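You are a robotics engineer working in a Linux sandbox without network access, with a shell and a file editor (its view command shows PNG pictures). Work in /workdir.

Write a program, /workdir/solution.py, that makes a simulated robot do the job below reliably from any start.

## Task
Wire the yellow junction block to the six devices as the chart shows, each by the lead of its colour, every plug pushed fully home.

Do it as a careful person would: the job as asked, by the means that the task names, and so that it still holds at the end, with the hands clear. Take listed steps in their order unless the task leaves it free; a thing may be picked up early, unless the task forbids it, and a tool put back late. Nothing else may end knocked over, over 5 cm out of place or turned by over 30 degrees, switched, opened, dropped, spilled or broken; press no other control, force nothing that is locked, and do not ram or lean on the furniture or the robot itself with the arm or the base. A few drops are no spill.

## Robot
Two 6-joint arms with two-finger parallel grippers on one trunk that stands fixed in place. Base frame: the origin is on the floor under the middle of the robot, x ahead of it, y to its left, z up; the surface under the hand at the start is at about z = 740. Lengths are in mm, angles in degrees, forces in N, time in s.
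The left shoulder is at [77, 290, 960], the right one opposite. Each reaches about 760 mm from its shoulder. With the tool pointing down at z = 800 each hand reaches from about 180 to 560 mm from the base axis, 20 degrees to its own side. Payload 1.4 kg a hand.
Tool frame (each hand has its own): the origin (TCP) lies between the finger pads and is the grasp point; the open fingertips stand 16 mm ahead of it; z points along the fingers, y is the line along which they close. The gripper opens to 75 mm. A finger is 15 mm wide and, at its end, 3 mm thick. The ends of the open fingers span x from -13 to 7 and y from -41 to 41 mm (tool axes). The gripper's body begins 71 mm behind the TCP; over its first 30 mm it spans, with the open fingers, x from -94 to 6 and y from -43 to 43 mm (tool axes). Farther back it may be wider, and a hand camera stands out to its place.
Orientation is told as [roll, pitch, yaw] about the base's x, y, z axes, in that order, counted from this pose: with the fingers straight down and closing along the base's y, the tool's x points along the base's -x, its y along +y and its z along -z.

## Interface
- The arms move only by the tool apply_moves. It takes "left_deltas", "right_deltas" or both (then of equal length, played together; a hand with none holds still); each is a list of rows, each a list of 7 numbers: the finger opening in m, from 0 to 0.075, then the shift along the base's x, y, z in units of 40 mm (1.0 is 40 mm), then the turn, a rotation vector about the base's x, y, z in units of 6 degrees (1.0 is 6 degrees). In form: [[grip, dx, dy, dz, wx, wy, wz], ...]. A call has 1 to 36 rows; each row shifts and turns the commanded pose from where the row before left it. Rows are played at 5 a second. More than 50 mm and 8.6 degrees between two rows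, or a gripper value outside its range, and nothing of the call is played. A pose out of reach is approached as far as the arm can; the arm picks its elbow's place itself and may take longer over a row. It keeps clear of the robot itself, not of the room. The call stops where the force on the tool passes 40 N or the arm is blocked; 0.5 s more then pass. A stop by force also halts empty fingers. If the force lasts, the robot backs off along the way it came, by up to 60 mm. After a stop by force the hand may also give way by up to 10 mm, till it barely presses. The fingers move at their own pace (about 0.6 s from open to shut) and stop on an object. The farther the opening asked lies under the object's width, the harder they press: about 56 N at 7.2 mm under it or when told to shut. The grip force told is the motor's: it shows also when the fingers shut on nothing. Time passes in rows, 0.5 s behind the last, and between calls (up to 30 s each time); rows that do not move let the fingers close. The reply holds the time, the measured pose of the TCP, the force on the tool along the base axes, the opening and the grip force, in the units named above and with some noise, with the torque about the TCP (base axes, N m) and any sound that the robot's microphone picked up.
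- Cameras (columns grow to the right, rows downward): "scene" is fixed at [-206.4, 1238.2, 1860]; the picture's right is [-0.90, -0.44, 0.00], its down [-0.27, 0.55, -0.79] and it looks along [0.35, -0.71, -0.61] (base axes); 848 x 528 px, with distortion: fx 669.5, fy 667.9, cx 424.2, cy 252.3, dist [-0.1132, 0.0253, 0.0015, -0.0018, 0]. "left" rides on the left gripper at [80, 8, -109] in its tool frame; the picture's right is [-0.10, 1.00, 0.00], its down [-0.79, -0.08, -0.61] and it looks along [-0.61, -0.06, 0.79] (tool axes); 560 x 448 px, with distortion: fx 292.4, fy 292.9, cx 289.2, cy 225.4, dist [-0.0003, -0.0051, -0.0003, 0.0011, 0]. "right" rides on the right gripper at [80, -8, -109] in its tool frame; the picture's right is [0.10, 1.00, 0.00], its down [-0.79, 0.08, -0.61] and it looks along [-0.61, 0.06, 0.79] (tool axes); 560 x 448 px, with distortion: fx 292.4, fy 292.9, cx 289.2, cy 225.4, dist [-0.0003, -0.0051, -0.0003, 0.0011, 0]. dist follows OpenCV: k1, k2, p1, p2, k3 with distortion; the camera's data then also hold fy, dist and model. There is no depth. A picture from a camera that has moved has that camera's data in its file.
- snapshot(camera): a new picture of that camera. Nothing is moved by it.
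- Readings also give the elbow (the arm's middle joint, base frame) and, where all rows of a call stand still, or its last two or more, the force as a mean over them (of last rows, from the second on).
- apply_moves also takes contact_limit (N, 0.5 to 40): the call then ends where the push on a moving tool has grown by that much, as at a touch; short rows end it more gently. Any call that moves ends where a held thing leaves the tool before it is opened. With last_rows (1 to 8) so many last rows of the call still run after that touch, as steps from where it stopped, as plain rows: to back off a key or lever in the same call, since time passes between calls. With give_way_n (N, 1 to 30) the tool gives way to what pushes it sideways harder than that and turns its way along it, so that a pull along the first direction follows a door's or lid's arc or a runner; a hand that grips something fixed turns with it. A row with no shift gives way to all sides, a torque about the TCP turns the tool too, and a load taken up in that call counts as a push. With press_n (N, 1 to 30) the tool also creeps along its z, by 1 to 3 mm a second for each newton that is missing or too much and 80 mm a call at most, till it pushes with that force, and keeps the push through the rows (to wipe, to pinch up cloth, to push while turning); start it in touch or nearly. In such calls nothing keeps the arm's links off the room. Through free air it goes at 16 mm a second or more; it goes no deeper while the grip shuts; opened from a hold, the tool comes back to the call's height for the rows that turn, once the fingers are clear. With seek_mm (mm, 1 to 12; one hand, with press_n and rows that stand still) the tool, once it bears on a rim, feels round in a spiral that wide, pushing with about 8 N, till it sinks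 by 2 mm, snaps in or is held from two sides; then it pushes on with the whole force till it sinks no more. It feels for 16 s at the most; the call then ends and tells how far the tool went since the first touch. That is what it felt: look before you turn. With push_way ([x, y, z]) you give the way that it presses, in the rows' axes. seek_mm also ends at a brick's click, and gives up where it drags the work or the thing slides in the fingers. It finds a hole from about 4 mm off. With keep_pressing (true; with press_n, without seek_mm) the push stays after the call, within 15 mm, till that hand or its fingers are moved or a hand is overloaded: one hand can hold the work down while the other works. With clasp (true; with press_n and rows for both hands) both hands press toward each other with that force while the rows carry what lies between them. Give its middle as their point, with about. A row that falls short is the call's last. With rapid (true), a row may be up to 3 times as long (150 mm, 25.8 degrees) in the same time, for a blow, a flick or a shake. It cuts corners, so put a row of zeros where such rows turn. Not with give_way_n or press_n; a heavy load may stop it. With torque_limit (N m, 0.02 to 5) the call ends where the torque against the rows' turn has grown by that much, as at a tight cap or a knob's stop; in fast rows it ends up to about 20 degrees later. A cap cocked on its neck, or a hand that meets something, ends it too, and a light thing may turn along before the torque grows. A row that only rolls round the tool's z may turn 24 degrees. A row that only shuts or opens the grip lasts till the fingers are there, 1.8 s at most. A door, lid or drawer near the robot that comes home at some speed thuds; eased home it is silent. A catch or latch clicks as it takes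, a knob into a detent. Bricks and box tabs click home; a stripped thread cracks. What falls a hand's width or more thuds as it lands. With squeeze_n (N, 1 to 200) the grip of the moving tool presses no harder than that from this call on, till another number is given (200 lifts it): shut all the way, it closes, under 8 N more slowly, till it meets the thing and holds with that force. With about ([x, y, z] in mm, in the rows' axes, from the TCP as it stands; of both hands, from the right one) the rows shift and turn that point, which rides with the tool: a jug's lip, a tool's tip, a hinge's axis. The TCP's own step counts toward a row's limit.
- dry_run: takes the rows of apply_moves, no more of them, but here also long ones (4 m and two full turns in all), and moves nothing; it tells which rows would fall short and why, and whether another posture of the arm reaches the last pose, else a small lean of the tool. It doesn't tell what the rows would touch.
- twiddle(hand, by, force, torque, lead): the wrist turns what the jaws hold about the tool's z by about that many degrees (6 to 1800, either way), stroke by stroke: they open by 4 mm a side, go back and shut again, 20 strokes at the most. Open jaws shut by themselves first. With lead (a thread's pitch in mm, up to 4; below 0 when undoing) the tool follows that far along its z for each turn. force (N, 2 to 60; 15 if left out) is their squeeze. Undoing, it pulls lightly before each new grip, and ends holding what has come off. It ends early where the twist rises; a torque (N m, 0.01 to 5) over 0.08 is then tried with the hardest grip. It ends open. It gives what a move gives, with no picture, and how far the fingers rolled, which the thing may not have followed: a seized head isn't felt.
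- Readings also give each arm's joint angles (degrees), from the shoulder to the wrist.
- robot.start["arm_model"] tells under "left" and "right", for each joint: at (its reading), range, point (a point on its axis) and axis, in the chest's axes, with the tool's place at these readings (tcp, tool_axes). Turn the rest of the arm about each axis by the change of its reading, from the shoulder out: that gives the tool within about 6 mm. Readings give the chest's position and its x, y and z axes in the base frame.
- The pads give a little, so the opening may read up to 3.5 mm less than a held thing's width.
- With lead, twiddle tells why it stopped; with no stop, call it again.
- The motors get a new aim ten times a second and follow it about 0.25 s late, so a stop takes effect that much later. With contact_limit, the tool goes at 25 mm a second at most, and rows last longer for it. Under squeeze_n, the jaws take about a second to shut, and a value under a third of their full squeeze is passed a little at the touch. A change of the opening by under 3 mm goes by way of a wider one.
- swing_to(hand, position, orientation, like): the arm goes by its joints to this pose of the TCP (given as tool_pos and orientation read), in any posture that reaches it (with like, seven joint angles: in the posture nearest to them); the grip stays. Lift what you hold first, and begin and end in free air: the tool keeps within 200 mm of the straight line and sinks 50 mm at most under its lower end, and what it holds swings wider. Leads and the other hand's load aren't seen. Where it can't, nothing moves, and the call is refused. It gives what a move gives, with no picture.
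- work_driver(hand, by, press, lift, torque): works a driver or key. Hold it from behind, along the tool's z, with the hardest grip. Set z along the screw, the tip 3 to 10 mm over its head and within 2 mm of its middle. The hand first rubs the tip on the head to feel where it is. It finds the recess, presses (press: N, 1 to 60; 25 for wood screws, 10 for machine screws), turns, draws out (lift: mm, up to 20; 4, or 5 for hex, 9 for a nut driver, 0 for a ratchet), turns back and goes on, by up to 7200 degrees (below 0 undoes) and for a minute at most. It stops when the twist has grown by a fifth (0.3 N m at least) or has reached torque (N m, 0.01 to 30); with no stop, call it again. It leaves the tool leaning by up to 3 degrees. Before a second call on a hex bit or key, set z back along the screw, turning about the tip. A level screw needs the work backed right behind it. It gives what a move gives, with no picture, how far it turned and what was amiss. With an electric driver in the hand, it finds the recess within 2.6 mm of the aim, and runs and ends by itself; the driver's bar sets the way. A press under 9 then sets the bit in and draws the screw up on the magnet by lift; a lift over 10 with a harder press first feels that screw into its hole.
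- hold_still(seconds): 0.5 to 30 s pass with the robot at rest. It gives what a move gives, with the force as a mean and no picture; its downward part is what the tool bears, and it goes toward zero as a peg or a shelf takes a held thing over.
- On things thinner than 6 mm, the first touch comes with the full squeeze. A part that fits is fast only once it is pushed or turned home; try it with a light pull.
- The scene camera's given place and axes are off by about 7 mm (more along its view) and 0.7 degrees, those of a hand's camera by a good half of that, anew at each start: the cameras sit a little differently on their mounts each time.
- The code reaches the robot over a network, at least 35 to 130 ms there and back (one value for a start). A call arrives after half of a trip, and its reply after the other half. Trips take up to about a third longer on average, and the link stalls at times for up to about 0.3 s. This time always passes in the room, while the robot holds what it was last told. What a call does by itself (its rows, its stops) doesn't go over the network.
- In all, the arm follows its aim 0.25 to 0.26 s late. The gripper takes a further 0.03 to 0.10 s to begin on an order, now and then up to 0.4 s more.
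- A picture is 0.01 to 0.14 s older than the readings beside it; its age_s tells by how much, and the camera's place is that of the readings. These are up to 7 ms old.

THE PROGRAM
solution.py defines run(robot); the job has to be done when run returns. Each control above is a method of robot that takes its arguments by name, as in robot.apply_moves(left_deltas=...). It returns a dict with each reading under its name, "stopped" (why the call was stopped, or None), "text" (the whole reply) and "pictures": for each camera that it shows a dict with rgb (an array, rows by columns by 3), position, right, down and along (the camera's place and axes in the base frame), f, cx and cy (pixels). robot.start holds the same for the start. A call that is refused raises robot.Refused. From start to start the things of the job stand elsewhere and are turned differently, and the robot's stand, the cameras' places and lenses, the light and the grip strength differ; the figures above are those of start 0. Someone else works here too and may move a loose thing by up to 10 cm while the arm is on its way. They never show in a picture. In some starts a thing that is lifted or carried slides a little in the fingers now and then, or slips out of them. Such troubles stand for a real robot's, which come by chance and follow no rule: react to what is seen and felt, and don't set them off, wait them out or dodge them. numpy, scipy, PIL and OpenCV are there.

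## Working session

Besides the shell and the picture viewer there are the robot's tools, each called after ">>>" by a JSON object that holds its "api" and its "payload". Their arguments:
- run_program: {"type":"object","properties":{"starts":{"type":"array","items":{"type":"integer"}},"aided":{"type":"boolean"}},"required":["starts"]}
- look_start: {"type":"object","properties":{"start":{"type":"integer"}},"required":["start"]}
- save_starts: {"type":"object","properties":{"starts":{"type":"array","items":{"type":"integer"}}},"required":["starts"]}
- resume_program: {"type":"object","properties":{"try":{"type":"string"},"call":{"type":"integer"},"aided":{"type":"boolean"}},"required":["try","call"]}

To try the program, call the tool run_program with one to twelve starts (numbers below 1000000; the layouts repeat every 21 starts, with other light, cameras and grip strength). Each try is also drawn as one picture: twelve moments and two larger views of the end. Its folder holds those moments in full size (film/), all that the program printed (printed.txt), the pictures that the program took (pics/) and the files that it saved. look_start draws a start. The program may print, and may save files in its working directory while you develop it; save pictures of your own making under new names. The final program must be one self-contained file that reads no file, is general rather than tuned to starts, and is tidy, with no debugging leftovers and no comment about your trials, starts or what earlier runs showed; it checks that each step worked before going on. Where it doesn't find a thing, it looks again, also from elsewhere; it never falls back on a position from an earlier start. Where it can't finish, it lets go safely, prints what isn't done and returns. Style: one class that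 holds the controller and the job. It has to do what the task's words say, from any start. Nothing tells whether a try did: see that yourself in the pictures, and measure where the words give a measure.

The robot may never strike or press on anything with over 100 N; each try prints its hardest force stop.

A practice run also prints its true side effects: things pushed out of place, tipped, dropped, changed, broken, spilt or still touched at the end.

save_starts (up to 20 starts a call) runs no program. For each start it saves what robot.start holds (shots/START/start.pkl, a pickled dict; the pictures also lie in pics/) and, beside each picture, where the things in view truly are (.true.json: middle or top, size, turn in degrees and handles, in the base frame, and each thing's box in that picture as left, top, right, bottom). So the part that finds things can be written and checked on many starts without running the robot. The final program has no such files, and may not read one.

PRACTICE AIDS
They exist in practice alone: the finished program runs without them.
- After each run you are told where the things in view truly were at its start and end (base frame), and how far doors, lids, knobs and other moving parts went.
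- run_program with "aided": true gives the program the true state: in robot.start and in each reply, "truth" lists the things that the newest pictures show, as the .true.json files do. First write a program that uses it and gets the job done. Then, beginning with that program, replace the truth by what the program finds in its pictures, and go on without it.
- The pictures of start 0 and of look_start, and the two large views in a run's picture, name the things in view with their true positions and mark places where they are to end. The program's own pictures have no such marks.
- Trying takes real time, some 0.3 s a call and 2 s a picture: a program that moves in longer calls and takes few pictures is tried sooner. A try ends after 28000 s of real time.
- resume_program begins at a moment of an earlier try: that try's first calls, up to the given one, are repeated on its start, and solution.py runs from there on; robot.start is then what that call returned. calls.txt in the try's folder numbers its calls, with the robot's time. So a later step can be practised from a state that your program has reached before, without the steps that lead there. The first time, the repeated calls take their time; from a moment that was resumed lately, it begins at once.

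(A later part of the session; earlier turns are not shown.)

```bash
cd /workdir && sed -n 1,520p solution.py
```

```text
"""Wires the junction block to the six devices as the chart shows.

Places are in mm in the station frame: its origin is on the bench under the middle
of the block's front face, x points into the sockets, y to the left and z up.
Poses are 4 x 4 matrices.
"""
from contextlib import suppress
from functools import lru_cache, partial
from itertools import combinations, permutations, product
from types import SimpleNamespace

import cv2
import numpy as np
from scipy.optimize import least_squares, linear_sum_assignment
from scipy.spatial.transform import Rotation

SIDE = {"left": 1, "right": -1}
JOINTS = [0, 1, 3, 4, 5, 6]        # the readings that stand for real joints
USUAL_POSTURE = np.array([20.0, 25, 105, 30, 95, 20])
BENCH_Z = 740.0                    # in the base frame, refined by the cameras
SOCKET_Z = 38.0
SOCKET_PITCH = 38.0
OPEN = 75.0
FINGERTIP = np.array([6.5, 0.0, 16.0])   # rear corner of the fingertips, tool frame
X, Y, Z = np.eye(3)
STILL = np.zeros(3)
LEAN = 25.0                        # of the fingers, so that they clear the boxes
STEEP = 10.0                       # a lean that reaches nearer to the trunk
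HOLD_AT = -25.0                    # where along a plug the fingertips' rear corner comes down
AJAR = 26.0                        # the opening that goes round one plug
PLUG_WIDTHS = (10.5, 15.0)         # what the opening reads on a plug
CARRY_Z = 75.0
HOIST_Z = 590.0                    # a lead that is held this high by one plug hangs free
CABLE = 430.0                      # length between the plugs
BOX_TOP = 72.0
TOUCH_Z = 2.5                      # height of FINGERTIP when the pads touch the bench
DROOP = 0.8                        # how much lower than reckoned a held plug's pin is
SEAT = -3.5                        # x of the collar's front when a plug is home
PUSH = [2, 4, 6, 8, 10, 12, 14, 15, 15, 15]    # forces in N, a row each
LIGHT_PULL = [11, 7, 3, 0, -2, -4, -4, -4]
EASE_OFF = [11, 7, 4, 2, 1, 1]
ROCKING = (0, 5, 10, -3, -6, 14)   # tilts that free a wedged pin
RESCUE = 3.5                       # the least cost of taking a lead by its cable
GIVE = np.array([0.2, 0.2, 0.2, 6.1, 5.6, 5.7])   # degrees that each joint yields per N m


class Trouble(Exception):
    """A step did not work."""


# ---------------------------------------------------------------- geometry

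def unit(v):
    return v / np.linalg.norm(v)


def spin(vector):
    """Rotation matrix of a rotation vector in degrees."""
    return cv2.Rodrigues(np.radians(np.asarray(vector, float)))[0]


def turn_of(matrix):
    """Rotation vector, in degrees, of a rotation matrix."""
    return Rotation.from_matrix(matrix).as_rotvec(degrees=True)


def frame(rotation=np.eye(3), place=(0, 0, 0)):
    pose = np.eye(4)
    pose[:3, :3], pose[:3, 3] = rotation, place
    return pose


def inverse(pose):
    return frame(pose[:3, :3].T, -pose[:3, :3].T @ pose[:3, 3])


def carry(pose, points):
    return np.asarray(points, float) @ pose[:3, :3].T + pose[:3, 3]


def shifted(pose, by):
    return frame(pose[:3, :3], pose[:3, 3] + by)


def tool_pose(place, lean=0.0, yaw=0.0, roll=0.0):
    """Fingers down, leant forward by `lean` and then turned by `yaw` degrees."""
    return frame(spin(yaw * Z) @ spin(-lean * Y) @ spin(roll * X) @ np.diag([-1.0, 1, -1]), place)


def gap(pose, goal):
    """Shift and turn that take `pose` to `goal`."""
    return goal[:3, 3] - pose[:3, 3], turn_of(goal[:3, :3] @ pose[:3, :3].T)


def between(pose, goal, share):
    shift, turn = gap(pose, goal)
    return frame(spin(share * turn) @ pose[:3, :3], pose[:3, 3] + share * shift)


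def heading(direction):
    return np.degrees(np.arctan2(direction[1], direction[0]))


def level(yaw):
    return np.array([np.cos(np.radians(yaw)), np.sin(np.radians(yaw)), 0.0])


def forward(model, angles):
    """Tool pose, joint axes and points on them for six joint angles."""
    rotation, place, axes, points = np.eye(3), np.zeros(3), [], []
    for axis, point, angle in zip(model.axes, model.points, angles - model.angles):
        axes.append(rotation @ axis)
        points.append(rotation @ point + place)
        rotation = rotation @ spin(axis * angle)
        place = points[-1] - rotation @ point
    return frame(rotation, place) @ model.tool, np.array(axes), np.array(points)


def backward(model, goal, angles):
    """Joint angles near `angles` that put the tool at `goal`, or None."""
    for _ in range(25):
        pose, axes, points = forward(model, angles)
        shift, turn = gap(pose, goal)
        if np.abs(shift).max() < 0.01 and np.abs(turn).max() < 0.002:
            return angles
        jacobian = np.vstack([np.radians(np.cross(axes, pose[:3, 3] - points)).T, 4 * axes.T])
        step = np.linalg.solve(jacobian.T @ jacobian + 1e-3 * np.eye(6), jacobian.T @ np.r_[shift, 4 * turn])
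        angles = angles + step * min(1.0, 25 / np.abs(step).max())
    return None


def hand_weight(model, angles):
    """Torque of the hand's own weight about each joint, in N m; the joints yield to it."""
    pose, axes, points = forward(model, angles)
    middle = (2 * points[5] + pose[:3, 3]) / 3
    return np.einsum("ij,ij->i", axes, np.cross(middle - points, -Z)) * 0.01


# ---------------------------------------------------------------- pictures

def project(lens, camera, points):
    """Pixels at which a camera at pose `camera` sees `points`."""
    seen = (np.asarray(points, float) - camera[:3, 3]) @ camera[:3, :3]
    depth = np.maximum(seen[..., 2], 1.0)
    x, y = np.clip(seen[..., 0] / depth, -2, 2), np.clip(seen[..., 1] / depth, -2, 2)
    k1, k2, p1, p2 = lens["dist"][:4]
    r2 = x * x + y * y
    bulge = 1 + k1 * r2 + k2 * r2 * r2
    return np.stack([lens["f"] * (x * bulge + 2 * p1 * x * y + p2 * (r2 + 2 * x * x)) + lens["cx"],
                     lens["fy"] * (y * bulge + p1 * (r2 + 2 * y * y) + 2 * p2 * x * y) + lens["cy"]], -1)


def rays(lens, camera, pixels):
    matrix = np.array([[lens["f"], 0, lens["cx"]], [0, lens["fy"], lens["cy"]], [0, 0, 1]])
    flat = cv2.undistortPoints(np.asarray(pixels, float).reshape(-1, 1, 2), matrix, np.asarray(lens["dist"], float))
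    return np.c_[flat.reshape(-1, 2), np.ones(len(flat))] @ camera[:3, :3].T


def on_plane(lens, camera, pixels, normal, offset):
    """Where the rays through `pixels` meet the plane normal . p = offset."""
    ray = rays(lens, camera, pixels)
    return camera[:3, 3] + ray * ((offset - camera[:3, 3] @ normal) / (ray @ normal))[:, None]


def sample(image, pixels):
    """Values of `image` at an array of pixels (rows by columns by 2); NaN outside."""
    pixels = pixels.astype(np.float32)
    return cv2.remap(image.astype(np.float32, copy=False), pixels[..., 0], pixels[..., 1], cv2.INTER_LINEAR,
                     borderMode=cv2.BORDER_CONSTANT, borderValue=(np.nan,) * 3)


def grid(origin, across, down, columns, rows):
    """Points of a plane: `across` and `down` are the steps from one to the next."""
    return origin + np.arange(rows)[:, None, None] * down + np.arange(columns)[None, :, None] * across


def peaks(score, radius, least):
    """Rows and columns of the local maxima of `score`, best first."""
    top = cv2.dilate(score, np.ones((2 * radius + 1,) * 2, np.uint8))
    found = np.argwhere((score >= top) & (score > least))
    return found[np.argsort(-score[tuple(found.T)])]


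def find_rings(patch, scale):
    """Centres (column, row) of the sockets in a head-on picture with `scale` pixels per mm.

    All edges of a socket are circles about one centre, and its middle is dark.
    """
    smooth = cv2.GaussianBlur(np.sqrt(patch), (0, 0), 0.35 * scale)
    gx, gy = (np.nan_to_num(cv2.Sobel(smooth, -1, *order)) for order in ((1, 0), (0, 1)))
    xx, yy, xy = (gx * gx).sum(2), (gy * gy).sum(2), (gx * gy).sum(2)
    damp = 1 / np.sqrt(xx + yy + 1e-3)
    reach = int(10.5 * scale)
    v, u = np.mgrid[-reach:reach + 1, -reach:reach + 1].astype(np.float32)
    radius, angle = np.hypot(u, v) / scale, np.arctan2(v, u)
    band = ((radius > 1.5) & (radius < 10)) / np.maximum(radius, 3)
    radial = (cv2.filter2D((xx - yy) * damp, -1, band * np.cos(2 * angle))
              + cv2.filter2D(2 * xy * damp, -1, band * np.sin(2 * angle)))
    score = radial / (cv2.filter2D((xx + yy) * damp, -1, band) + 0.25 * band.sum())
    rim = (np.abs(radius - 3.2) < 0.8).astype(np.float32)
    for part in (np.maximum(np.cos(angle - way), 0) * rim for way in np.arange(4) * np.pi / 2):
        outward = cv2.filter2D(gx.sum(2), -1, part * np.cos(angle)) + cv2.filter2D(gy.sum(2), -1, part * np.sin(angle))
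        score[outward < 0.4 * part.sum()] = 0
    centres = []
    for row, column in peaks(score, reach, 0.5):
        if min(row, column, score.shape[0] - 1 - row, score.shape[1] - 1 - column) < reach:
            continue
        window = np.s_[row - reach:row + reach + 1, column - reach:column + reach + 1]
        a, b, c, centre = xx[window], yy[window], xy[window], np.zeros(2)
        for _ in range(4):
            du, dv = u - centre[0], v - centre[1]
            askew = (b * du * du - 2 * c * du * dv + a * dv * dv) / (a + b + 1e-6)
            weight = (np.hypot(du, dv) < 10 * scale) / (1 + askew / (0.8 * scale) ** 2) ** 2
            normal = np.array([[(weight * b).sum(), -(weight * c).sum()], [-(weight * c).sum(), (weight * a).sum()]])
            centre = np.linalg.solve(normal, [(weight * (b * u - c * v)).sum(), (weight * (a * v - c * u)).sum()])
        shell = (np.hypot(u - centre[0], v - centre[1]) / scale / 0.75).astype(int)
        inside = shell < 12
        values, shell = np.nan_to_num(smooth[window])[inside], shell[inside]
        means = np.stack([np.bincount(shell, channel) for channel in values.T], 1) / np.bincount(shell).clip(1)[:, None]
        if (values - means[shell]).var(0).sum() < min(0.55 * values.var(0).sum(), values.var(0).sum() - 0.15):
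            centres.append(centre + (column, row))
    return np.reshape(centres, (-1, 2))


def find_hole(patch, scale, reach):
    """Offset (right, down; mm) from the middle of a head-on picture to a socket's hole within `reach`; or None."""
    grey = cv2.GaussianBlur(np.log(np.nan_to_num(patch).mean(2) + 3), (0, 0), 0.25 * scale)
    v, u = (np.indices(grey.shape) - len(grey) // 2) / scale
    radius, angle = np.hypot(u, v), np.arctan2(v, u)
    rises = []
    for way in np.arange(8) * np.pi / 4:
        hole, rim = ((np.abs(radius - middle) < 0.5) * (np.cos(angle - way) > 0.8) for middle in (1.9, 3.4))
        rises.append(cv2.filter2D(grey, -1, rim / rim.sum() - hole / hole.sum()))
    score = np.sort(rises, axis=0)[1:5].mean(0) * (radius < reach)
    return np.array([u.flat[score.argmax()], v.flat[score.argmax()]]) if score.max() > 0.25 else None


def find_block_row(points):
    """Indices of the six evenly spaced points (y, z) that are the block's sockets, left to right."""
    best, least = None, 4.0
    for first, last in permutations(range(len(points)), 2):
        span = points[first] - points[last]
        if not (3.5 * SOCKET_PITCH < span[0] < 7 * SOCKET_PITCH and abs(span[1]) < 0.25 * span[0]):
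            continue
        distance = np.linalg.norm(points - (points[first] - np.linspace(0, 1, 6)[:, None] * span)[:, None], axis=2)
        if distance.min(1).max() < least:
            best, least = distance.argmin(1), distance.min(1).max()
    return best


def find_fingertip(grey, near):
    """Pixel of the dark fingertip that points up the picture within 25 pixels of `near`."""
    zoom, half = 4, 30
    corner = np.round(near) - half
    patch = sample(grey, grid(corner, np.array([1, 0]) / zoom, np.array([0, 1]) / zoom, 2 * half * zoom, 80 * zoom))
    edge = 0.55 * np.percentile(patch[-20 * zoom:], 10) + 0.45 * np.percentile(patch[:40 * zoom], 30)
    dark = cv2.morphologyEx((patch < edge).astype(np.uint8), cv2.MORPH_OPEN, np.ones((5, 5), np.uint8))
    labels = cv2.connectedComponents(dark)[1]
    if not labels[-1].any():
        return None
    finger = labels == np.bincount(labels[-1][labels[-1] > 0]).argmax()
    top = finger.any(1).argmax()
    span = np.flatnonzero(finger[min(top + 2 * zoom, len(finger) - 1)])
    if top == 0 or len(span) > 12 * zoom:
        return None
    return corner + np.array([span.mean(), top]) / zoom


# ---------------------------------------------------------------- plugs in pictures

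# A plug's frame lies in the front face of its collar, x along the pin.
# Its parts: from, to (along x) and radius.
METAL_PARTS = np.array([(0, 8.5, 2.5), (-11.3, 0, 7.2)])
COLOURED_PARTS = np.array([(-30.2, -11.3, 6.9), (-32, -30, 6.0), (-34, -32, 4.8), (-39, -34, 3.9),
                           (-44.5, -39, 3.3), (-58, -44.5, 2.25)])
PLUG_RADIUS = 7.2
PIN = 9.0
TILT_SCALE = (6.5, 10, 20), (0, 8, 20)   # the tilt that a plug's outline fits, and its true tilt
# Each colour against the bench's, as logarithms: red over blue, and magenta over green.
VIVID = {"orange": (1.41, -0.02), "yellow": (1.46, -0.41), "green": (0.04, -0.47), "purple": (0.0, 0.43)}
NEUTRAL = 0.19                     # red over blue of grey, black and metal
COLOURS = [*VIVID, "grey", "black"]
BENCH_CORNERS = np.array([(-330, -425), (-3, 432)])


def tint_of(rgb):
    """Logarithms of red over blue, of magenta over green, and of the brightness."""
    return np.log(rgb + 3) @ np.float32([[1, 0.5, 1 / 3], [0, -1, 1 / 3], [-1, 0.5, 1 / 3]])


def ramp(value, low, high):
    return np.clip((value - low) / (high - low), 0, 1)


def finger_corners(opening, side):
    """Corners of a finger in the tool frame."""
    corners = np.array([(7, 0, 16.5), (-3, 0, 16.5), (7, 3, 16.5), (-3, 3, 16.5),
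                        (7, 0, -50), (-62, 0, -50), (7, 24, -50), (-62, 24, -50)])
    return (corners + opening / 2 * Y) * (1, side, 1)


def hand_mask(lens, mount, opening):
    """True where a hand's picture shows the hand itself."""
    mask = np.zeros(lens["rgb"].shape[:2], np.uint8)
    for side in (1, -1):
        outline = cv2.convexHull(project(lens, mount, finger_corners(opening, side)).astype(np.float32))
        cv2.fillConvexPoly(mask, np.round(outline * 8).astype(np.int32), 1, shift=3)
    mask[int(project(lens, mount, (-62, 0, -50))[1]):] = 1
    return mask > 0


def bench_tint(tint, on_bench):
    """The bench's own tint at each pixel, soft shadows included."""
    small, weight = tint[::4, ::4], on_bench[::4, ::4].astype(np.float32)
    bench = np.median(small[weight > 0] if weight.any() else small.reshape(-1, 3), axis=0)
    for spread, reach in ((0.12, 24), (0.08, 10), (0.07, 4), (0.06, 2.5)):
        alike = weight * np.exp(-(((small - bench) * (1, 1, 0.2)) ** 2).sum(2) / spread ** 2).astype(np.float32)
        bench = ((cv2.GaussianBlur(small * alike[..., None], (0, 0), reach) + 0.01 * bench)
                 / (cv2.GaussianBlur(alike, (0, 0), reach)[..., None] + 0.01))
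    return cv2.resize(bench.astype(np.float32), tint.shape[1::-1])


def sight_of(lens, camera, hidden):
    """A picture of the bench, sorted by how much each pixel shows of each lead's colour."""
    height, width = hidden.shape
    ray = rays(lens, camera, np.mgrid[:height, :width][::-1].reshape(2, -1).T).reshape(height, width, 3)
    ground = camera[:2, 3] - ray[..., :2] * (camera[2, 3] / np.minimum(ray[..., 2:], -1e-3))
    on_bench = ~hidden & ((ground > BENCH_CORNERS[0]) & (ground < BENCH_CORNERS[1])).all(2)
    tint = tint_of(cv2.GaussianBlur(lens["rgb"].astype(np.float32), (0, 0), 0.7))
    tint = tint - bench_tint(tint, on_bench)
    tints = np.float32(list(VIVID.values()))
    length = np.linalg.norm(tints, axis=1)
    along = tint[..., :2] @ (tints.T / length)
    shares = {name: ramp(along[..., k] / length[k], 0.25, 0.75) * (along.argmax(2) == k)
              for k, name in enumerate(VIVID)}
    vivid = np.max(list(shares.values()), axis=0)
    plain = 1 - cv2.dilate(ramp(vivid, 0.1, 0.6), np.ones((5, 5), np.uint8))
    neutral = ramp(tint[..., 0] / NEUTRAL, 0.25, 0.75)
    dark = ramp(-tint[..., 2], 0.15, 0.35)
    black = dark * ramp(tint[..., 0] - 0.15 * tint[..., 2], 0.07, 0.17) * (1 - vivid)
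    shares.update(grey=neutral * (1 - dark) * plain, black=black)
    solid = np.max([vivid, neutral, black], axis=0)
    sure = {**shares, "black": black * ramp(-tint[..., 2], 0.25, 0.45) * plain, "any": solid}
    traces = {name: np.where(on_bench, ramp(cv2.GaussianBlur(share, (0, 0), 0.8), 0.15, 0.45), np.nan)
              for name, share in sure.items()}
    return SimpleNamespace(lens=lens, camera=camera, hidden=hidden, on_bench=on_bench, shares=shares, solid=solid,
                           plain=plain, traces=traces,
                           rays=(ray / np.linalg.norm(ray, axis=2, keepdims=True)).astype(np.float32))


def seen_at(sight, image, points):
    """Values of one of a sight's images where it shows `points`."""
    return sample(image, project(sight.lens, sight.camera, points))


def window_on(sight, plug, colour, reach):
    """Rays, colour shares, solidity and weights of the pixels within `reach` of a plug's axis."""
    ends = carry(plug, np.outer((-48, 4), X))
    scale = sight.lens["f"] / np.linalg.norm(ends.mean(0) - sight.camera[:3, 3])
    mask = np.zeros(sight.hidden.shape, np.uint8)
    cv2.line(mask, *project(sight.lens, sight.camera, ends).round().astype(int).tolist(), 1, int(2 * reach * scale) + 1)
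    stride = max(1, int(scale * 0.9 + 0.5))
    where = tuple(stride * k for k in np.nonzero((mask & ~sight.hidden)[::stride, ::stride]))
    others = np.max([sight.shares[name][where] for name in VIVID if name != colour], axis=0)
    return SimpleNamespace(eye=sight.camera[:3, 3], focal=sight.lens["f"], rays=sight.rays[where],
                           own=sight.shares[colour][where], solid=sight.solid[where], uncovered=1 - others,
                           plain=sight.plain[where], like_metal={"grey": 1, "black": 1, "yellow": 0.5}.get(colour, 0))


def silhouette(window, plug):
    """How much of each of a window's pixels the plug's coloured parts and its metal would take up."""
    axis, origin = plug[:3, 0].astype(np.float32), (plug[:3, 3] - window.eye).astype(np.float32)
    cos = window.rays @ axis
    sin2 = np.maximum(1 - cos * cos, 1e-3)
    aside2 = (window.rays @ np.cross(axis, origin)) ** 2 / sin2
    along = (cos * (window.rays @ origin) - axis @ origin) / sin2
    stretch = sin2 / np.maximum(cos * cos, 0.04)
    blur = 2.5 * np.linalg.norm(origin) / window.focal
    covers = []
    for parts in (COLOURED_PARTS, METAL_PARTS):
        first, last, radius = parts.T.astype(np.float32)[..., None]
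        inside = (radius - np.sqrt(aside2 + (along - np.clip(along, first, last)) ** 2 * stretch)).max(0)
        covers.append(np.clip(0.5 + inside / blur, 0, 1))
    coloured, metal = covers
    return (coloured, metal * (1 - coloured)) if axis @ origin > 0 else (coloured * (1 - metal), metal)


def plug_misfit(window, plug):
    coloured, metal = silhouette(window, plug)
    return np.r_[(window.own - coloured) * (1 - metal * window.like_metal) * window.uncovered,
                 (window.solid - coloured - metal) * window.plain]


def plug_doubt(window, plug):
    """The misfit in one number. What the plug lacks counts most, as what is left over may be another plug."""
    misfit = plug_misfit(window, plug)
    return (misfit ** 2 * np.where(misfit < 0, 2.5, 1)).sum()


def plug_match(sight, plug, colour):
    """From 0 to 1: how well the picture shows a plug of that colour at that pose."""
    window = window_on(sight, plug, colour, 11)
    coloured, metal = silhouette(window, plug)
    shown = seen_at(sight, ~sight.hidden, carry(plug, np.outer((-42, -30, -20, -10, 0), X))[None])
    if not (shown > 0.5).all() or metal.sum() < 3:
        return 0.0
    own = window.own * (1 - metal * window.like_metal)
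    shape = (own * coloured).sum() / np.sqrt((own * own).sum() * (window.uncovered * coloured ** 2).sum() + 1e-3)
    collar = 1 - ((1 - window.solid) * window.plain * metal).sum() / metal.sum()
    crowd = window.solid[coloured + metal < 0.1].mean()
    return float(shape * min(1.0, 0.25 + collar) * min(1.0, 1.6 - crowd))


def fit_plug(sight, guess, colour, may_tilt):
    """The pose near `guess` at which the picture shows a lying plug."""
    def pose_of(values):
        plug = lying(middle_of(guess)[:2] + values[:2], heading(guess[:3, 0]) + 2 * values[2])
        return tilted(plug, np.clip(3 + 4 * values[3], 0, 22)) if may_tilt else plug

    def misfit(values):
        return np.r_[plug_misfit(window, pose_of(values)), values / 10]

    def slopes(values):
        return np.transpose([misfit(values + step) - misfit(values - step) for step in 0.5 * np.eye(len(values))])

    best = np.zeros(3 + may_tilt)
    for _ in range(2):
        window = window_on(sight, pose_of(best), colour, 12)
        best = least_squares(misfit, best, jac=slopes, method="lm", ftol=1e-3).x
    return pose_of(best)


def find_plugs(sight, around, reach, colours, may_tilt=False):
    """The plugs that lie on the bench within `reach` of `around`, best match first."""
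    corner = np.array([min(around[0] + reach, -8), around[1] + reach, PLUG_RADIUS])
    points = grid(corner, -Y, -X, 2 * reach, int(corner[0] - max(around[0] - reach, BENCH_CORNERS[0, 0])))
    disc = cv2.getStructuringElement(cv2.MORPH_ELLIPSE, (11, 11)).astype(np.float32)
    found = []
    for colour in colours:
        share = np.nan_to_num(seen_at(sight, sight.shares[colour] * sight.on_bench, points))
        score = cv2.GaussianBlur(cv2.filter2D(share, -1, disc / disc.sum()), (0, 0), 2)
        for row, column in peaks(score, 9, 0.6)[:5]:
            middle = points[row, column]
            window = window_on(sight, lying(middle, 0) @ frame(place=2 * X), colour, 30)
            guesses = [lying(middle + shift * level(yaw), yaw) for yaw in range(0, 360, 15) for shift in (-6, 0, 6)]
            guesses.sort(key=partial(plug_doubt, window))
            for guess in guesses[0], next(other for other in guesses if other[:3, 0] @ guesses[0][:3, 0] < -0.7):
                plug = fit_plug(sight, guess, colour, may_tilt)
                found.append(SimpleNamespace(colour=colour, pose=plug, match=plug_match(sight, plug, colour)))
    return distinct(found)


def lying(middle, yaw):
    """Pose of a plug that lies on the bench with the middle of its coloured body at `middle`."""
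    return frame(spin(yaw * Z), np.r_[middle[:2], PLUG_RADIUS] + 20 * level(yaw))


def middle_of(plug):
    return carry(plug, -20 * X)


def distinct(plugs):
    """Of plugs that would lie in one place, keeps the best match."""
    kept = []
    for plug in sorted(plugs, key=lambda plug: -plug.match):
        apart = (np.linalg.norm(middle_of(plug.pose) - middle_of(other.pose)) > 13 for other in kept)
        if plug.match > 0.6 and all(apart):
            kept.append(plug)
    return kept


def turned(plug, angle):
    """A plug's pose, turned about the upright through its middle."""
    return plug @ frame(place=-20 * X) @ frame(spin(angle * Z)) @ frame(place=20 * X)


def tilted(plug, angle):
    """A plug's pose with its tail raised by `angle`."""
    return plug @ frame(spin(angle * Y))


def held(lean, along=HOLD_AT, height=TOUCH_Z):
    """Pose in the tool frame of a plug taken with the fingertips `height` above the bench."""
    tool = tool_pose((0, 0, 0), lean)
    return inverse(shifted(tool, (along, 0, height - PLUG_RADIUS) - carry(tool, FINGERTIP)))


def loop_between(first, second):
    """Points (x, y) along which a lead comes to lie between the sockets at these two y."""
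    t = np.linspace(0, 1, 60)
    span = second - first
    depth = 0.44 * np.sqrt(max(CABLE ** 2 - span ** 2, 0))
    return np.c_[-45 - depth * 4 * t * (1 - t), first + span * t * t * (3 - 2 * t)]


def occupied(sights, points, colour):
    """From 0 to 1 for each point: how far all pictures that show it agree that this colour is there."""
    flat = points.reshape(len(points), -1, 3)
    shown = np.fmin.reduce([seen_at(sight, sight.traces[colour], flat) for sight in sights])
    return np.nan_to_num(shown).reshape(points.shape[:-1])


def is_solid(sights, plug):
    """Whether no picture shows the bare bench where a plug's body would be."""
    return occupied(sights, carry(plug.pose, grid(np.array([-28, -3, 0]), 2 * Y, 2 * X, 4, 8)), "any").mean() > 0.6


def obstruction(sights, pose, colour):
    """How many cables of other colours pass where the fingers take hold of a plug, or over its tail."""
    heights = np.arange(2.0, 46, 3)
    local = grid(np.array([-62, -15, -pose[2, 3]]), 2 * X, 2 * Y, 35, 16)
    points = carry(pose, local) + heights[:, None, None, None] * Z
    others = {name: occupied(sights, points, name) for name in COLOURS if name != colour}
    for sight in sights:
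        ray = points - sight.camera[:3, 3]
        from_collar = np.linalg.norm(np.cross(ray, carry(pose, -3 * X) - sight.camera[:3, 3]), axis=-1)
        for name in others.keys() - VIVID.keys():
            others[name] *= from_collar > 13 * np.linalg.norm(ray, axis=-1)
    harm = np.max(list(others.values()), axis=0) * (0.3 + 0.7 * ramp(heights, 9, 14))[:, None, None]
    return float((harm.max(0) * np.where(local[..., 0] < -39, 0.4, 1)).sum() * 4 / 180)
```

```bash
cd /workdir && sed -n 520,1000p solution.py
```

```text
    return float((harm.max(0) * np.where(local[..., 0] < -39, 0.4, 1)).sum() * 4 / 180)


def between_plugs(grasp, plugs):
    """A grasp moved aside so that the fingertips come down between the plugs, and how many mm they still lack."""
    axes = np.vstack([carry(plug.pose, np.outer(np.arange(-32, 1, 2), X)) for plug in plugs])
    tips = np.array([(x, side * (AJAR / 2 + 1.5), 0) for x in (-26, -21, -16) for side in (1, -1)])

    def lack(pose):
        return max(0, 9.5 - np.linalg.norm(carry(pose, tips)[:, None] - axes, axis=2).min())

    best = min((grasp @ frame(place=aside * Y) for aside in (0, 2, -2, 4, -4, 6, -6)), key=lack)
    return best, lack(best)


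def cable_pieces(sights, colour):
    """Poses, as of plugs, at which a straight piece of this colour's lead lies on the bench."""
    points = grid(np.array([-240.0, BENCH_CORNERS[0, 1], 3]), 2 * Y, 2 * X, 440, 105)
    plans = np.array([seen_at(sight, sight.traces[colour], points) for sight in sights])
    in_view, plans = np.isfinite(plans), np.nan_to_num(plans)
    agreed = np.where(in_view, [cv2.dilate(plan, np.ones((5, 5), np.uint8)) for plan in plans], 1).min(0)
    shown = (agreed * ramp(plans.sum(0) / in_view.sum(0).clip(1), 0.1, 0.6)).astype(np.float32)
    yaws, scores = range(-90, 90, 15), []
    for yaw in yaws:
        end = (7 * level(yaw)[1::-1]).round().astype(int)
        stroke = cv2.line(np.zeros((15, 15), np.float32), (7 - end).tolist(), (7 + end).tolist(), 1)
        scores.append(cv2.GaussianBlur(cv2.filter2D(shown, -1, stroke / stroke.sum()), (0, 0), 0.7))
    return [lying(points[row, column], yaws[np.argmax([score[row, column] for score in scores])])
            for row, column in peaks(np.max(scores, axis=0), 6, 0.6)[:30]]


# ---------------------------------------------------------------- the chart

SHEET = (400, 320)                 # pixels of the chart seen head-on
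CHART_ROWS = 72 + 44 * np.arange(6)
# The printed colours against the paper's, as tint_of gives them.
PRINTED = {"orange": (1.3, -0.05, -0.7), "yellow": (1.45, -0.55, -0.65), "green": (-0.3, -0.55, -0.95),
           "purple": (-0.4, 0.5, -0.7), "grey": (-0.15, 0.0, -0.4), "black": (-0.1, 0.0, -1.4)}


def sheets(rgb):
    """Homographies from a head-on sheet to the large, bright, four-sided thing in an upside-down picture."""
    white = cv2.GaussianBlur(rgb.min(2), (0, 0), 0.8)
    square = np.float32([(0, 0), (1, 0), (1, 1), (0, 1)]) * np.float32(SHEET)
    for share in (0.8, 0.7, 0.88, 0.6):
        mask = (white > share * np.percentile(white, 97)).astype(np.uint8)
        outlines = cv2.findContours(mask, cv2.RETR_EXTERNAL, cv2.CHAIN_APPROX_NONE)[0]
        hull = cv2.approxPolyDP(cv2.convexHull(max(outlines, key=cv2.contourArea)), 2.5, True)[:, 0]
        ends = np.c_[hull, np.ones(len(hull))]
        sides = np.cross(ends, np.roll(ends, -1, 0))
        for chosen in combinations(np.argsort(-np.hypot(sides[:, 0], sides[:, 1]))[:5], 4):
            corners = np.cross(sides[sorted(chosen)], np.roll(sides[sorted(chosen)], -1, 0))
            if np.abs(corners[:, 2]).min() > 1:
                corners = np.float32(corners[:, :2] / corners[:, 2:])
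                yield cv2.getPerspectiveTransform(square, np.roll(corners, -corners.sum(1).argmax(), 0))


def lettering(patch):
    """The dark print in the middle of a patch, cut to its bounds and brought to one size."""
    grey = patch.mean(2)
    core = grey[len(grey) // 4:-len(grey) // 4, grey.shape[1] // 6:-grey.shape[1] // 6]
    dark, light = np.percentile(core, (3, 85))
    ink = 1 - ramp(grey, dark, light + 1)
    labels = cv2.connectedComponents((ink > 0.5).astype(np.uint8), connectivity=4)[1]
    rows, columns = np.nonzero(~np.isin(labels, np.r_[0, labels[[0, -1]].ravel(), labels[:, [0, -1]].ravel()]))
    if len(rows) < 0.03 * grey.size:
        return np.zeros(96 * 20)
    (top, bottom), (left, right) = np.percentile(rows, (0.5, 99.5)), np.percentile(columns, (0.5, 99.5))
    word = sample(ink, np.stack(np.meshgrid(np.linspace(left, right, 96), np.linspace(top, bottom, 20)), -1))
    word = cv2.GaussianBlur(word, (0, 0), 2).ravel()
    return unit(word - word.mean())


def chart_rows(rgb, hidden):
    """Colour and lettering of the device in each of the chart's rows, or None if they aren't all in view."""
    for homography in sheets(rgb):
        sheet, covered = (cv2.warpPerspective(image, homography, SHEET, flags=cv2.WARP_INVERSE_MAP | cv2.INTER_LINEAR,
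                                              borderValue=1) for image in (rgb, hidden.astype(np.float32)))
        tint = tint_of(sheet)
        profile = np.median(tint[:, np.r_[62:90, 232:260]], axis=1)
        bars, numbered, words = [], 0, []
        for row in CHART_ROWS:
            paper = np.median(profile[row - 16:row], axis=0)
            bars.append(max(profile[row + 4:row + 19] - paper, key=np.linalg.norm))
            numbered += np.median(tint[row - 12:row + 12, 20:54, 0]) - paper[0] > 0.7
            cell = np.s_[row - 20:row + 21, 266:392]
            words.append(lettering(sheet[cell]) * (not covered[cell].any()))
        unlike = np.linalg.norm(np.array(bars)[:, None] - list(PRINTED.values()), axis=2)
        rows, colours = linear_sum_assignment(unlike)
        if numbered >= 5 and unlike[rows, colours].max() < 0.7:
            return [list(PRINTED)[k] for k in colours], np.array(words)
    return None


class Wiring:
    """The controller of the two arms, and the job."""

    def __init__(self, robot):
        self.robot = robot
        self.reply = robot.start
        chest = frame(Rotation.from_matrix(np.transpose(self.reply["chest axes"])).as_matrix(),
                      self.reply["chest position"])
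        self.arms = {}
        for hand, told in self.reply["arm_model"].items():
            axes = np.array([unit(np.array(told["axis"][j])) for j in JOINTS]) @ chest[:3, :3].T
            tool = frame(Rotation.from_matrix(np.transpose(told["tool_axes"])).as_matrix(), told["tcp"])
            model = SimpleNamespace(axes=axes, points=carry(chest, told["point"])[JOINTS], tool=chest @ tool,
                                    angles=np.array(told["at"])[JOINTS], limits=np.array(told["range"])[JOINTS])
            self.arms[hand] = SimpleNamespace(model=model, aim=self.reading(hand), grip=OPEN, mount=None,
                                              offsets=np.zeros(12), mount_error=np.zeros(6), fingertips=None)
        self.sag = np.array([0, 0.25, 0, 0.4, 0.4, 0])     # degrees per N m
        self.station = frame(place=(0, 0, BENCH_Z))      # in the base frame
        self.sockets = []                                # y of each; the first six are the block's
        self.wanted = {}                                 # colour that belongs in each socket
        self.pluggers = {}                               # hands that can plug into each socket
        self.pushed = set()                              # sockets that a plug was pushed into
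        self.home = set()                                # those of them that are still filled
        self.firm = set()                                # those pressed home since a lead was last handled
        self.heard = ""                                  # what the last move told
        self.sights = []                                 # the latest pictures of the whole bench
        self.tries = []                                  # what was tried where
        self.views = []                                  # pictures that the calibration rests on

    # ------------------------------------------------------------ where the hands are

    def reading(self, hand):
        """The tool's pose in the base frame, as the motors tell it."""
        turn = Rotation.from_euler("xyz", self.reply[hand + "_orientation"], degrees=True).as_matrix()
        return frame(turn @ np.diag([-1.0, 1, -1]), self.reply[hand + "_tool_pos"])

    def joints(self, hand, pose):
        """Joint readings, finer than told, for a pose that was just read."""
        told = np.array(self.reply[hand + "_joint angles"])[JOINTS]
        angles = backward(self.arms[hand].model, pose, told)
        return told if angles is None else angles

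    def joint_error(self, hand, angles, weight=None):
        """How far the joints truly stand from their readings."""
        arm = self.arms[hand]
        weight = hand_weight(arm.model, angles) if weight is None else weight
        return arm.offsets[:6] + arm.offsets[6:] * (angles - USUAL_POSTURE) / 50 + self.sag * weight

    def true_pose(self, hand, angles, weight=None):
        angles = angles + self.joint_error(hand, angles, weight)
        return inverse(self.station) @ forward(self.arms[hand].model, angles)[0]

    def tool(self, hand):
        return self.true_pose(hand, self.joints(hand, self.reading(hand)))

    def mount(self, hand):
        """The camera's pose in the tool frame."""
        arm = self.arms[hand]
        return arm.mount @ frame(spin(arm.mount_error[3:]), arm.mount_error[:3])

    def camera(self, view):
        return self.true_pose(view.hand, view.angles, view.weight) @ self.mount(view.hand)

    def posture(self, hand, pose, margin=1.0):
        """Joint readings at which the tool truly is at `pose`, or None if the arm can't get there."""
        arm = self.arms[hand]
        goal = self.station @ pose
        bearing = -SIDE[hand] * heading(goal[:3, 3] - arm.model.points[0])
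        twist = bearing + SIDE[hand] * heading(np.cross(goal[:3, 1], Z))
        angles = backward(arm.model, goal, np.r_[bearing, USUAL_POSTURE[1:5], twist])
        if angles is None:
            return None
        angles = angles - self.joint_error(hand, angles - self.joint_error(hand, angles))
        inside = (angles > arm.model.limits[:, 0] + margin) & (angles < arm.model.limits[:, 1] - margin)
        return angles if inside.all() else None

    # ------------------------------------------------------------ moving

    def play(self, hand, rows, **options):
        """Plays rows of (shift in mm, turn in degrees); returns why they were cut short, if they were."""
        arm = self.arms[hand]
        deltas = [[arm.grip / 1000, *map(float, shift / 40), *map(float, turn / 6)] for shift, turn in rows]
        self.heard, cut_short = "", None
        while deltas and not cut_short:
            try:
                self.reply = self.robot.apply_moves(**{hand + "_deltas": deltas[:36]}, **options)
            except self.robot.Refused as refusal:
                raise Trouble(f"a move was refused: {refusal}") from refusal
            self.heard += self.reply["text"]
            cut_short = self.reply["stopped"] or ("out of reach" if "out of reach" in self.reply["text"] else None)
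            deltas = deltas[36:]
        if "pop" in self.heard:
            self.firm.clear()
        for shift, turn in rows:
            arm.aim = frame(spin(turn) @ arm.aim[:3, :3], arm.aim[:3, 3] + shift)
        if cut_short:
            arm.aim = self.reading(hand)
        return cut_short

    def follow(self, hand, aims, step=40, rest=0, **options):
        """Takes the arm's command through `aims`, at most `step` mm a row, and rests for `rest` rows."""
        rows = []
        for last, aim in zip([self.arms[hand].aim, *aims], aims):
            shift, turn = gap(last, aim)
            count = int(max(np.linalg.norm(shift) / step, np.linalg.norm(turn) / 6)) + 1
            rows += [(shift / count, turn / count)] * count
        return self.play(hand, rows + [(STILL, STILL)] * rest, **options)

    def aim_for(self, hand, pose, point=STILL, force=0):
        """The command under which the soft arm rests at `pose` while the tool's `point` pushes along x with `force`."""
        model = self.arms[hand].model
        angles = self.posture(hand, pose)
        if angles is None:
            raise Trouble(f"the {hand} hand cannot reach {pose[:3, 3].round()}")
        tool, axes, points = forward(model, angles)
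        torque = np.einsum("ij,ij->i", axes, np.cross(carry(tool, point) - points, self.station[:3, 0] * force))
        give = GIVE * torque / 1000
        return forward(model, angles + np.sign(give) * np.interp(np.abs(give), (0, 12, 25), (0, 12, 16.5)))[0]

    def move(self, hand, *poses, step=30, grip=None, **options):
        """Takes the tool through `poses`; returns why it was cut short, if it was."""
        aims = [self.aim_for(hand, pose) for pose in poses]
        if grip is not None:
            self.arms[hand].grip = grip
        return self.follow(hand, aims, step, **options)

    def go(self, hand, *poses, **options):
        cut_short = self.move(hand, *poses, **options)
        if cut_short:
            raise Trouble(f"the {hand} hand was stopped: {cut_short}")

    def go_by(self, hand, shift, **options):
        return self.follow(hand, [shifted(self.arms[hand].aim, self.station[:3, :3] @ shift)], **options)

    def settle(self, hand, pose):
        """Makes up for what the arm trails behind its command."""
        for _ in range(3):
            shift = gap(self.tool(hand), pose)[0] * (0.4, 1, 1)
            if np.linalg.norm(shift) < 1.2:
                break
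            self.go_by(hand, 0.7 * shift, rest=2)

    def set_grip(self, hand, grip):
        self.move(hand, grip=grip, rest=1)

    def visit(self, hand, pose, grip=OPEN):
        """Takes the empty hand to a pose in free air, if it reaches that.

        A stop leaves the arm's command known only roughly; resting here, the arm shows it again.
        """
        if self.posture(hand, pose) is None:
            return False
        self.move(hand, pose, grip=grip, rest=2)
        self.arms[hand].aim = between(self.arms[hand].aim, self.reading(hand), 0.4)
        return True

    def park(self, hand):
        self.visit(hand, inverse(self.station) @ tool_pose((330, SIDE[hand] * 320, 985), 8))

    def look(self, hand):
        picture = self.robot.snapshot(camera=hand)["pictures"][hand]
        axes = np.stack([picture["right"], picture["down"], picture["along"]], 1)
        given = frame(Rotation.from_matrix(axes).as_matrix(), picture["position"])
        arm = self.arms[hand]
        if arm.mount is None:
            arm.mount = inverse(self.reading(hand)) @ given
        angles = self.joints(hand, given @ inverse(arm.mount))
        return SimpleNamespace(hand=hand, lens=picture, rgb=picture["rgb"].astype(np.float32), angles=angles,
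                               weight=hand_weight(arm.model, angles), opening=self.reply[hand + "_width"], sockets={})

    # ------------------------------------------------------------ calibration

    def rings_in(self, view, left=520, right=-520, margin=25):
        """Places (y, z) on the front plane at which a picture shows sockets, and their pixels."""
        camera, scale = self.camera(view), 2
        corner = np.array([0, left, SOCKET_Z + margin])
        points = grid(corner, -Y / scale, -Z / scale, int((left - right) * scale), 2 * margin * scale)
        found = corner - find_rings(sample(view.rgb, project(view.lens, camera, points)), scale) @ [Y, Z] / scale
        return found[:, 1:], project(view.lens, camera, found)

    def socket(self, index):
        return np.array([0, self.sockets[index], SOCKET_Z])

    def fit(self):
        """Fits the station's place, the arms' joint offsets and the cameras' mounts to the views."""
        def pack():
            return np.concatenate([self.station[:3, 3], [heading(self.station[:3, 0])], self.sag]
                                  + [np.r_[arm.offsets, arm.mount_error] for arm in self.arms.values()]
                                  + [self.sockets[6:]])

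        def unpack(values):
            self.station, self.sag = frame(spin(values[3] * Z), values[:3]), values[4:10]
            for arm, own in zip(self.arms.values(), values[10:46].reshape(2, 18)):
                arm.offsets, arm.mount_error = own[:12], own[12:]
            self.sockets[6:] = values[46:]

        def misfit(values):
            unpack(values)
            off = [project(view.lens, self.camera(view), [self.socket(k) for k in view.sockets])
                   - list(view.sockets.values()) for view in self.views]
            for hand, arm in self.arms.items():
                if arm.fingertips is not None:
                    lens, points, pixels = arm.fingertips
                    off.append(3 * (project(lens, self.mount(hand), points) - pixels))
            off = np.concatenate(off).ravel() / 0.6
            return np.r_[off / (1 + (off / 4) ** 2) ** 0.25, (values - usual) / spread]

        start = pack()
        usual = np.r_[start[:2], BENCH_Z, 0, 0, 0.25, 0, 0.4, 0.4, 0, np.zeros(36), start[46:]]
        spread = np.r_[200, 200, 0.3, 10, 0.01, 0.05, 0.05, 0.15, 0.2, 0.01,
                       np.tile([2] * 6 + [0.4] * 6 + [4] * 3 + [0.4] * 3, 2), np.full(len(start) - 46, 50)]
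        unpack(least_squares(misfit, start, method="lm", x_scale=np.minimum(spread, 2), ftol=1e-4).x)

    def find_block(self, view):
        """Finds the block's six sockets in a picture, however far off the arm's readings are."""
        hsv = cv2.cvtColor(view.rgb / 255, cv2.COLOR_RGB2HSV)
        yellow = (np.abs(hsv[..., 0] - 50) < 14) & (hsv[..., 1] > 0.5)
        yellow = cv2.morphologyEx(yellow.astype(np.uint8), cv2.MORPH_OPEN, np.ones((7, 7), np.uint8))
        count, _, stats, centres = cv2.connectedComponentsWithStats(yellow)
        if count < 2:
            return False
        if not self.views:
            middle = on_plane(view.lens, self.camera(view), centres[1 + stats[1:, 4].argmax()], Z, 45)[0]
            self.station = shifted(self.station, (middle - 15 * X) * (1, 1, 0))
            self.sockets = list(SOCKET_PITCH * (2.5 - np.arange(6)))
        places, pixels = self.rings_in(view, 200, -200, 80)
        row = find_block_row(places)
        if row is None:
            return False
        view.sockets = dict(enumerate(pixels[row]))
        self.views.append(view)
        self.fit()
        return True

    def add_view(self, view):
        """Adds the sockets that a picture shows to the calibration; unknown ones are devices'."""
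        for reach in (12, 4):
            places, pixels = self.rings_in(view)
            view.sockets = {}
            for (y, z), pixel in zip(places, pixels):
                off = np.hypot(np.array(self.sockets) - y, z - SOCKET_Z)
                if off.min() < reach:
                    view.sockets[int(off.argmin())] = pixel
                elif reach == 4 and abs(z - SOCKET_Z) < 3 and off.min() > 45:
                    view.sockets[len(self.sockets)] = pixel
                    self.sockets.append(y)
            self.views = [other for other in self.views if other is not view]
            if len(view.sockets) < 2:
                return
            self.views.append(view)
            self.fit()

    def find_fingertips(self, hand):
        """The open fingertips in the hand's own pictures tell where its camera sits."""
        views = [view for view in self.views if view.hand == hand]
        greys = np.percentile([view.rgb.mean(2) for view in views], (100, 90, 75), axis=0)
        points, pixels = FINGERTIP + np.outer([-1, 1], (OPEN / 2 + 1.5) * Y), []
        for near in project(views[0].lens, self.arms[hand].mount, points):
            found = [pixel for pixel in (find_fingertip(grey, near) for grey in greys) if pixel is not None]
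            agreed = [one for one, other in combinations(found, 2) if np.linalg.norm(one - other) < 1.5]
            pixels += agreed[:1]
        if len(pixels) == 2:
            self.arms[hand].fingertips = views[0].lens, points, np.array(pixels)
            self.fit()

    def seek_block(self, hand):
        for x, y, z, lean in ((360, 60, 960, 45), (330, 0, 1000, 35), (350, 150, 1000, 35), (340, 60, 920, 40)):
            self.visit(hand, inverse(self.station) @ tool_pose((x, SIDE[hand] * y, z), lean))
            view = self.look(hand)
            if self.find_block(view):
                return self.add_view(view)
        raise Trouble("the junction block was not found")

    def study_boxes(self, hand, aside):
        """Looks at the sockets from many sides, which calibrates the arm and its camera."""
        side = SIDE[hand]
        if all(view.hand != hand for view in self.views):
            self.seek_block(hand)
        for x, y, z, lean, yaw in ((-130, -30, 130, 45, -15), (-170, 30, 85, 30, 25), (-80, 130, 85, 42, 0),
                                   (-200, 170, 85, 30, -25), (-90, 290, 90, 42, 0), (-190, 340, 110, 32, -10),
                                   (-170, 220, 200, 30, 0)):
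            if self.visit(hand, tool_pose((x, side * (y + aside), z + aside / 2), lean, side * yaw)):
                self.add_view(self.look(hand))
        self.find_fingertips(hand)
        self.park(hand)

    # ------------------------------------------------------------ reading the chart

    def hidden(self, view):
        return hand_mask(view.lens, self.mount(view.hand), view.opening)

    def labels(self, socket):
        """The lettering under a device's socket, from each picture that shows it well."""
        points = grid(np.array([0, self.sockets[socket] + 26, 21]), -Y / 3, -Z / 3, 157, 60)
        for view in self.views:
            pixels = project(view.lens, self.camera(view), points)
            if (sample(self.hidden(view), pixels) < 0.5).all() and np.linalg.norm(pixels[0, 0] - pixels[0, -1]) > 45:
                yield lettering(sample(view.rgb, pixels))

    def read_chart(self):
        """Learns which colour belongs in each socket: the chart's names are matched with the devices' labels.

        One name may stay unread, if neither it nor the device that is left over is like any other.
        """
        labels = [np.reshape(list(self.labels(socket)), (-1, 96 * 20)) for socket in range(6, len(self.sockets))]
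        alike = np.zeros((6, len(labels)))
        for (pitch, y), hand in product(((8, 70), (4, 110), (12, 25)), SIDE):
            camera = frame(spin(-pitch * Y) @ np.transpose([Y, Z, X]), (-300, y, 260))
            self.visit(hand, camera @ inverse(self.mount(hand)), grip=4)
            view = self.look(hand)
            self.park(hand)
            rows = chart_rows(view.rgb, self.hidden(view))
            if rows is None:
                continue
            colours, words = rows
            alike = np.maximum(alike, np.transpose([(own @ words.T).max(0, initial=0) for own in labels]))
            order, devices = linear_sum_assignment(-alike)
            unread = alike[order, devices] < 0.7
            disputed = (alike[unread] > 0.6).any() or (alike[:, devices[unread]] > 0.6).any()
            if unread.sum() <= (len(labels) == 6) and not disputed:
                self.wanted = dict(zip([*range(6), *map(int, devices + 6)], colours * 2))
                return

    def prepare(self):
        """Finds all sockets, calibrates both arms on them and reads the chart."""
        for hand in SIDE:
            self.park(hand)
        for aside in (0, 20, 40):
            for hand in SIDE:
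                self.study_boxes(hand, aside)
            if len(self.sockets) >= 12 and (aside or all(arm.fingertips for arm in self.arms.values())):
                self.read_chart()
            if self.wanted:
                self.pluggers = {k: [hand for hand in SIDE if self.can_plug(hand, k)] for k in self.wanted}
                return
        raise Trouble("the chart could not be read" if len(self.sockets) >= 12 else "not all sockets were found")

    # ------------------------------------------------------------ looking at the bench

    def sight(self, hand):
        view = self.look(hand)
        return sight_of(view.lens, self.camera(view), self.hidden(view))

    def ends(self, colour):
        return [socket for socket, wanted in self.wanted.items() if wanted == colour]

    def missing(self, colour):
        return [socket for socket in self.ends(colour) if socket not in self.home]

    def survey(self, thorough):
        """The loose plugs, seen from above. Also checks the filled sockets; both hands end parked."""
        self.sights = []
        places = [(-190, 130, 170, 18)] + thorough * [(-210, 90, 230, -3), (-210, 350, 230, -3), (-170, 340, 170, 18)]
        for hand in sorted(SIDE, key=lambda hand: self.tool(hand)[2, 3]):
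            for x, y, z, lean in places:
                if self.visit(hand, tool_pose((x, SIDE[hand] * y, z), lean)):
                    self.sights.append(self.sight(hand))
            self.park(hand)
        self.sights += [self.sight(hand) for hand in SIDE]
        self.home = {socket for socket in self.pushed if self.shows_stub(socket, "any")}
        unsure = [socket for socket in self.home if not self.shows_stub(socket, self.wanted[socket])]
        colours = [colour for colour in COLOURS if self.missing(colour) or set(unsure) & set(self.ends(colour))]
        found = distinct([plug for sight in self.sights
                          for plug in find_plugs(sight, (-170, sight.camera[1, 3]), 240, colours)
                          if plug.match > 0.75 and middle_of(plug.pose)[0] < -22 and is_solid(self.sights, plug)])
        for socket in unsure:
            colour = self.wanted[socket]
            if sum(plug.colour == colour and plug.match > 0.9 for plug in found) > len(self.missing(colour)):
                self.home.remove(socket)
        plugs = []
        for colour in colours:
            plugs += [plug for plug in found if plug.colour == colour][:len(self.missing(colour))]
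        for plug in plugs:
            plug.obstruction = obstruction(self.sights, plug.pose, plug.colour)
        return plugs

    def shows_stub(self, socket, colour):
        """Whether the nearest pictures show a cable of this colour leaving a socket."""
        nearest = sorted(self.sights, key=lambda sight: abs(sight.camera[1, 3] - self.sockets[socket]))[:3]
        points = (self.socket(socket) + grid(np.array([-56, -3, 0]), 1.5 * Y, 2 * X, 5, 8)
                  + np.array([-3, 0, 3])[:, None, None, None] * Z)
        return occupied(nearest, points, colour).max((0, 2)).mean() > 0.4

    def crowding(self, spots, colour):
        """How much lies on the bench about each spot, the lead of this colour aside."""
        corner, cell = np.array([-340.0, -460, 5]), 4
        points = grid(corner, cell * Y, cell * X, 240, 90)
```

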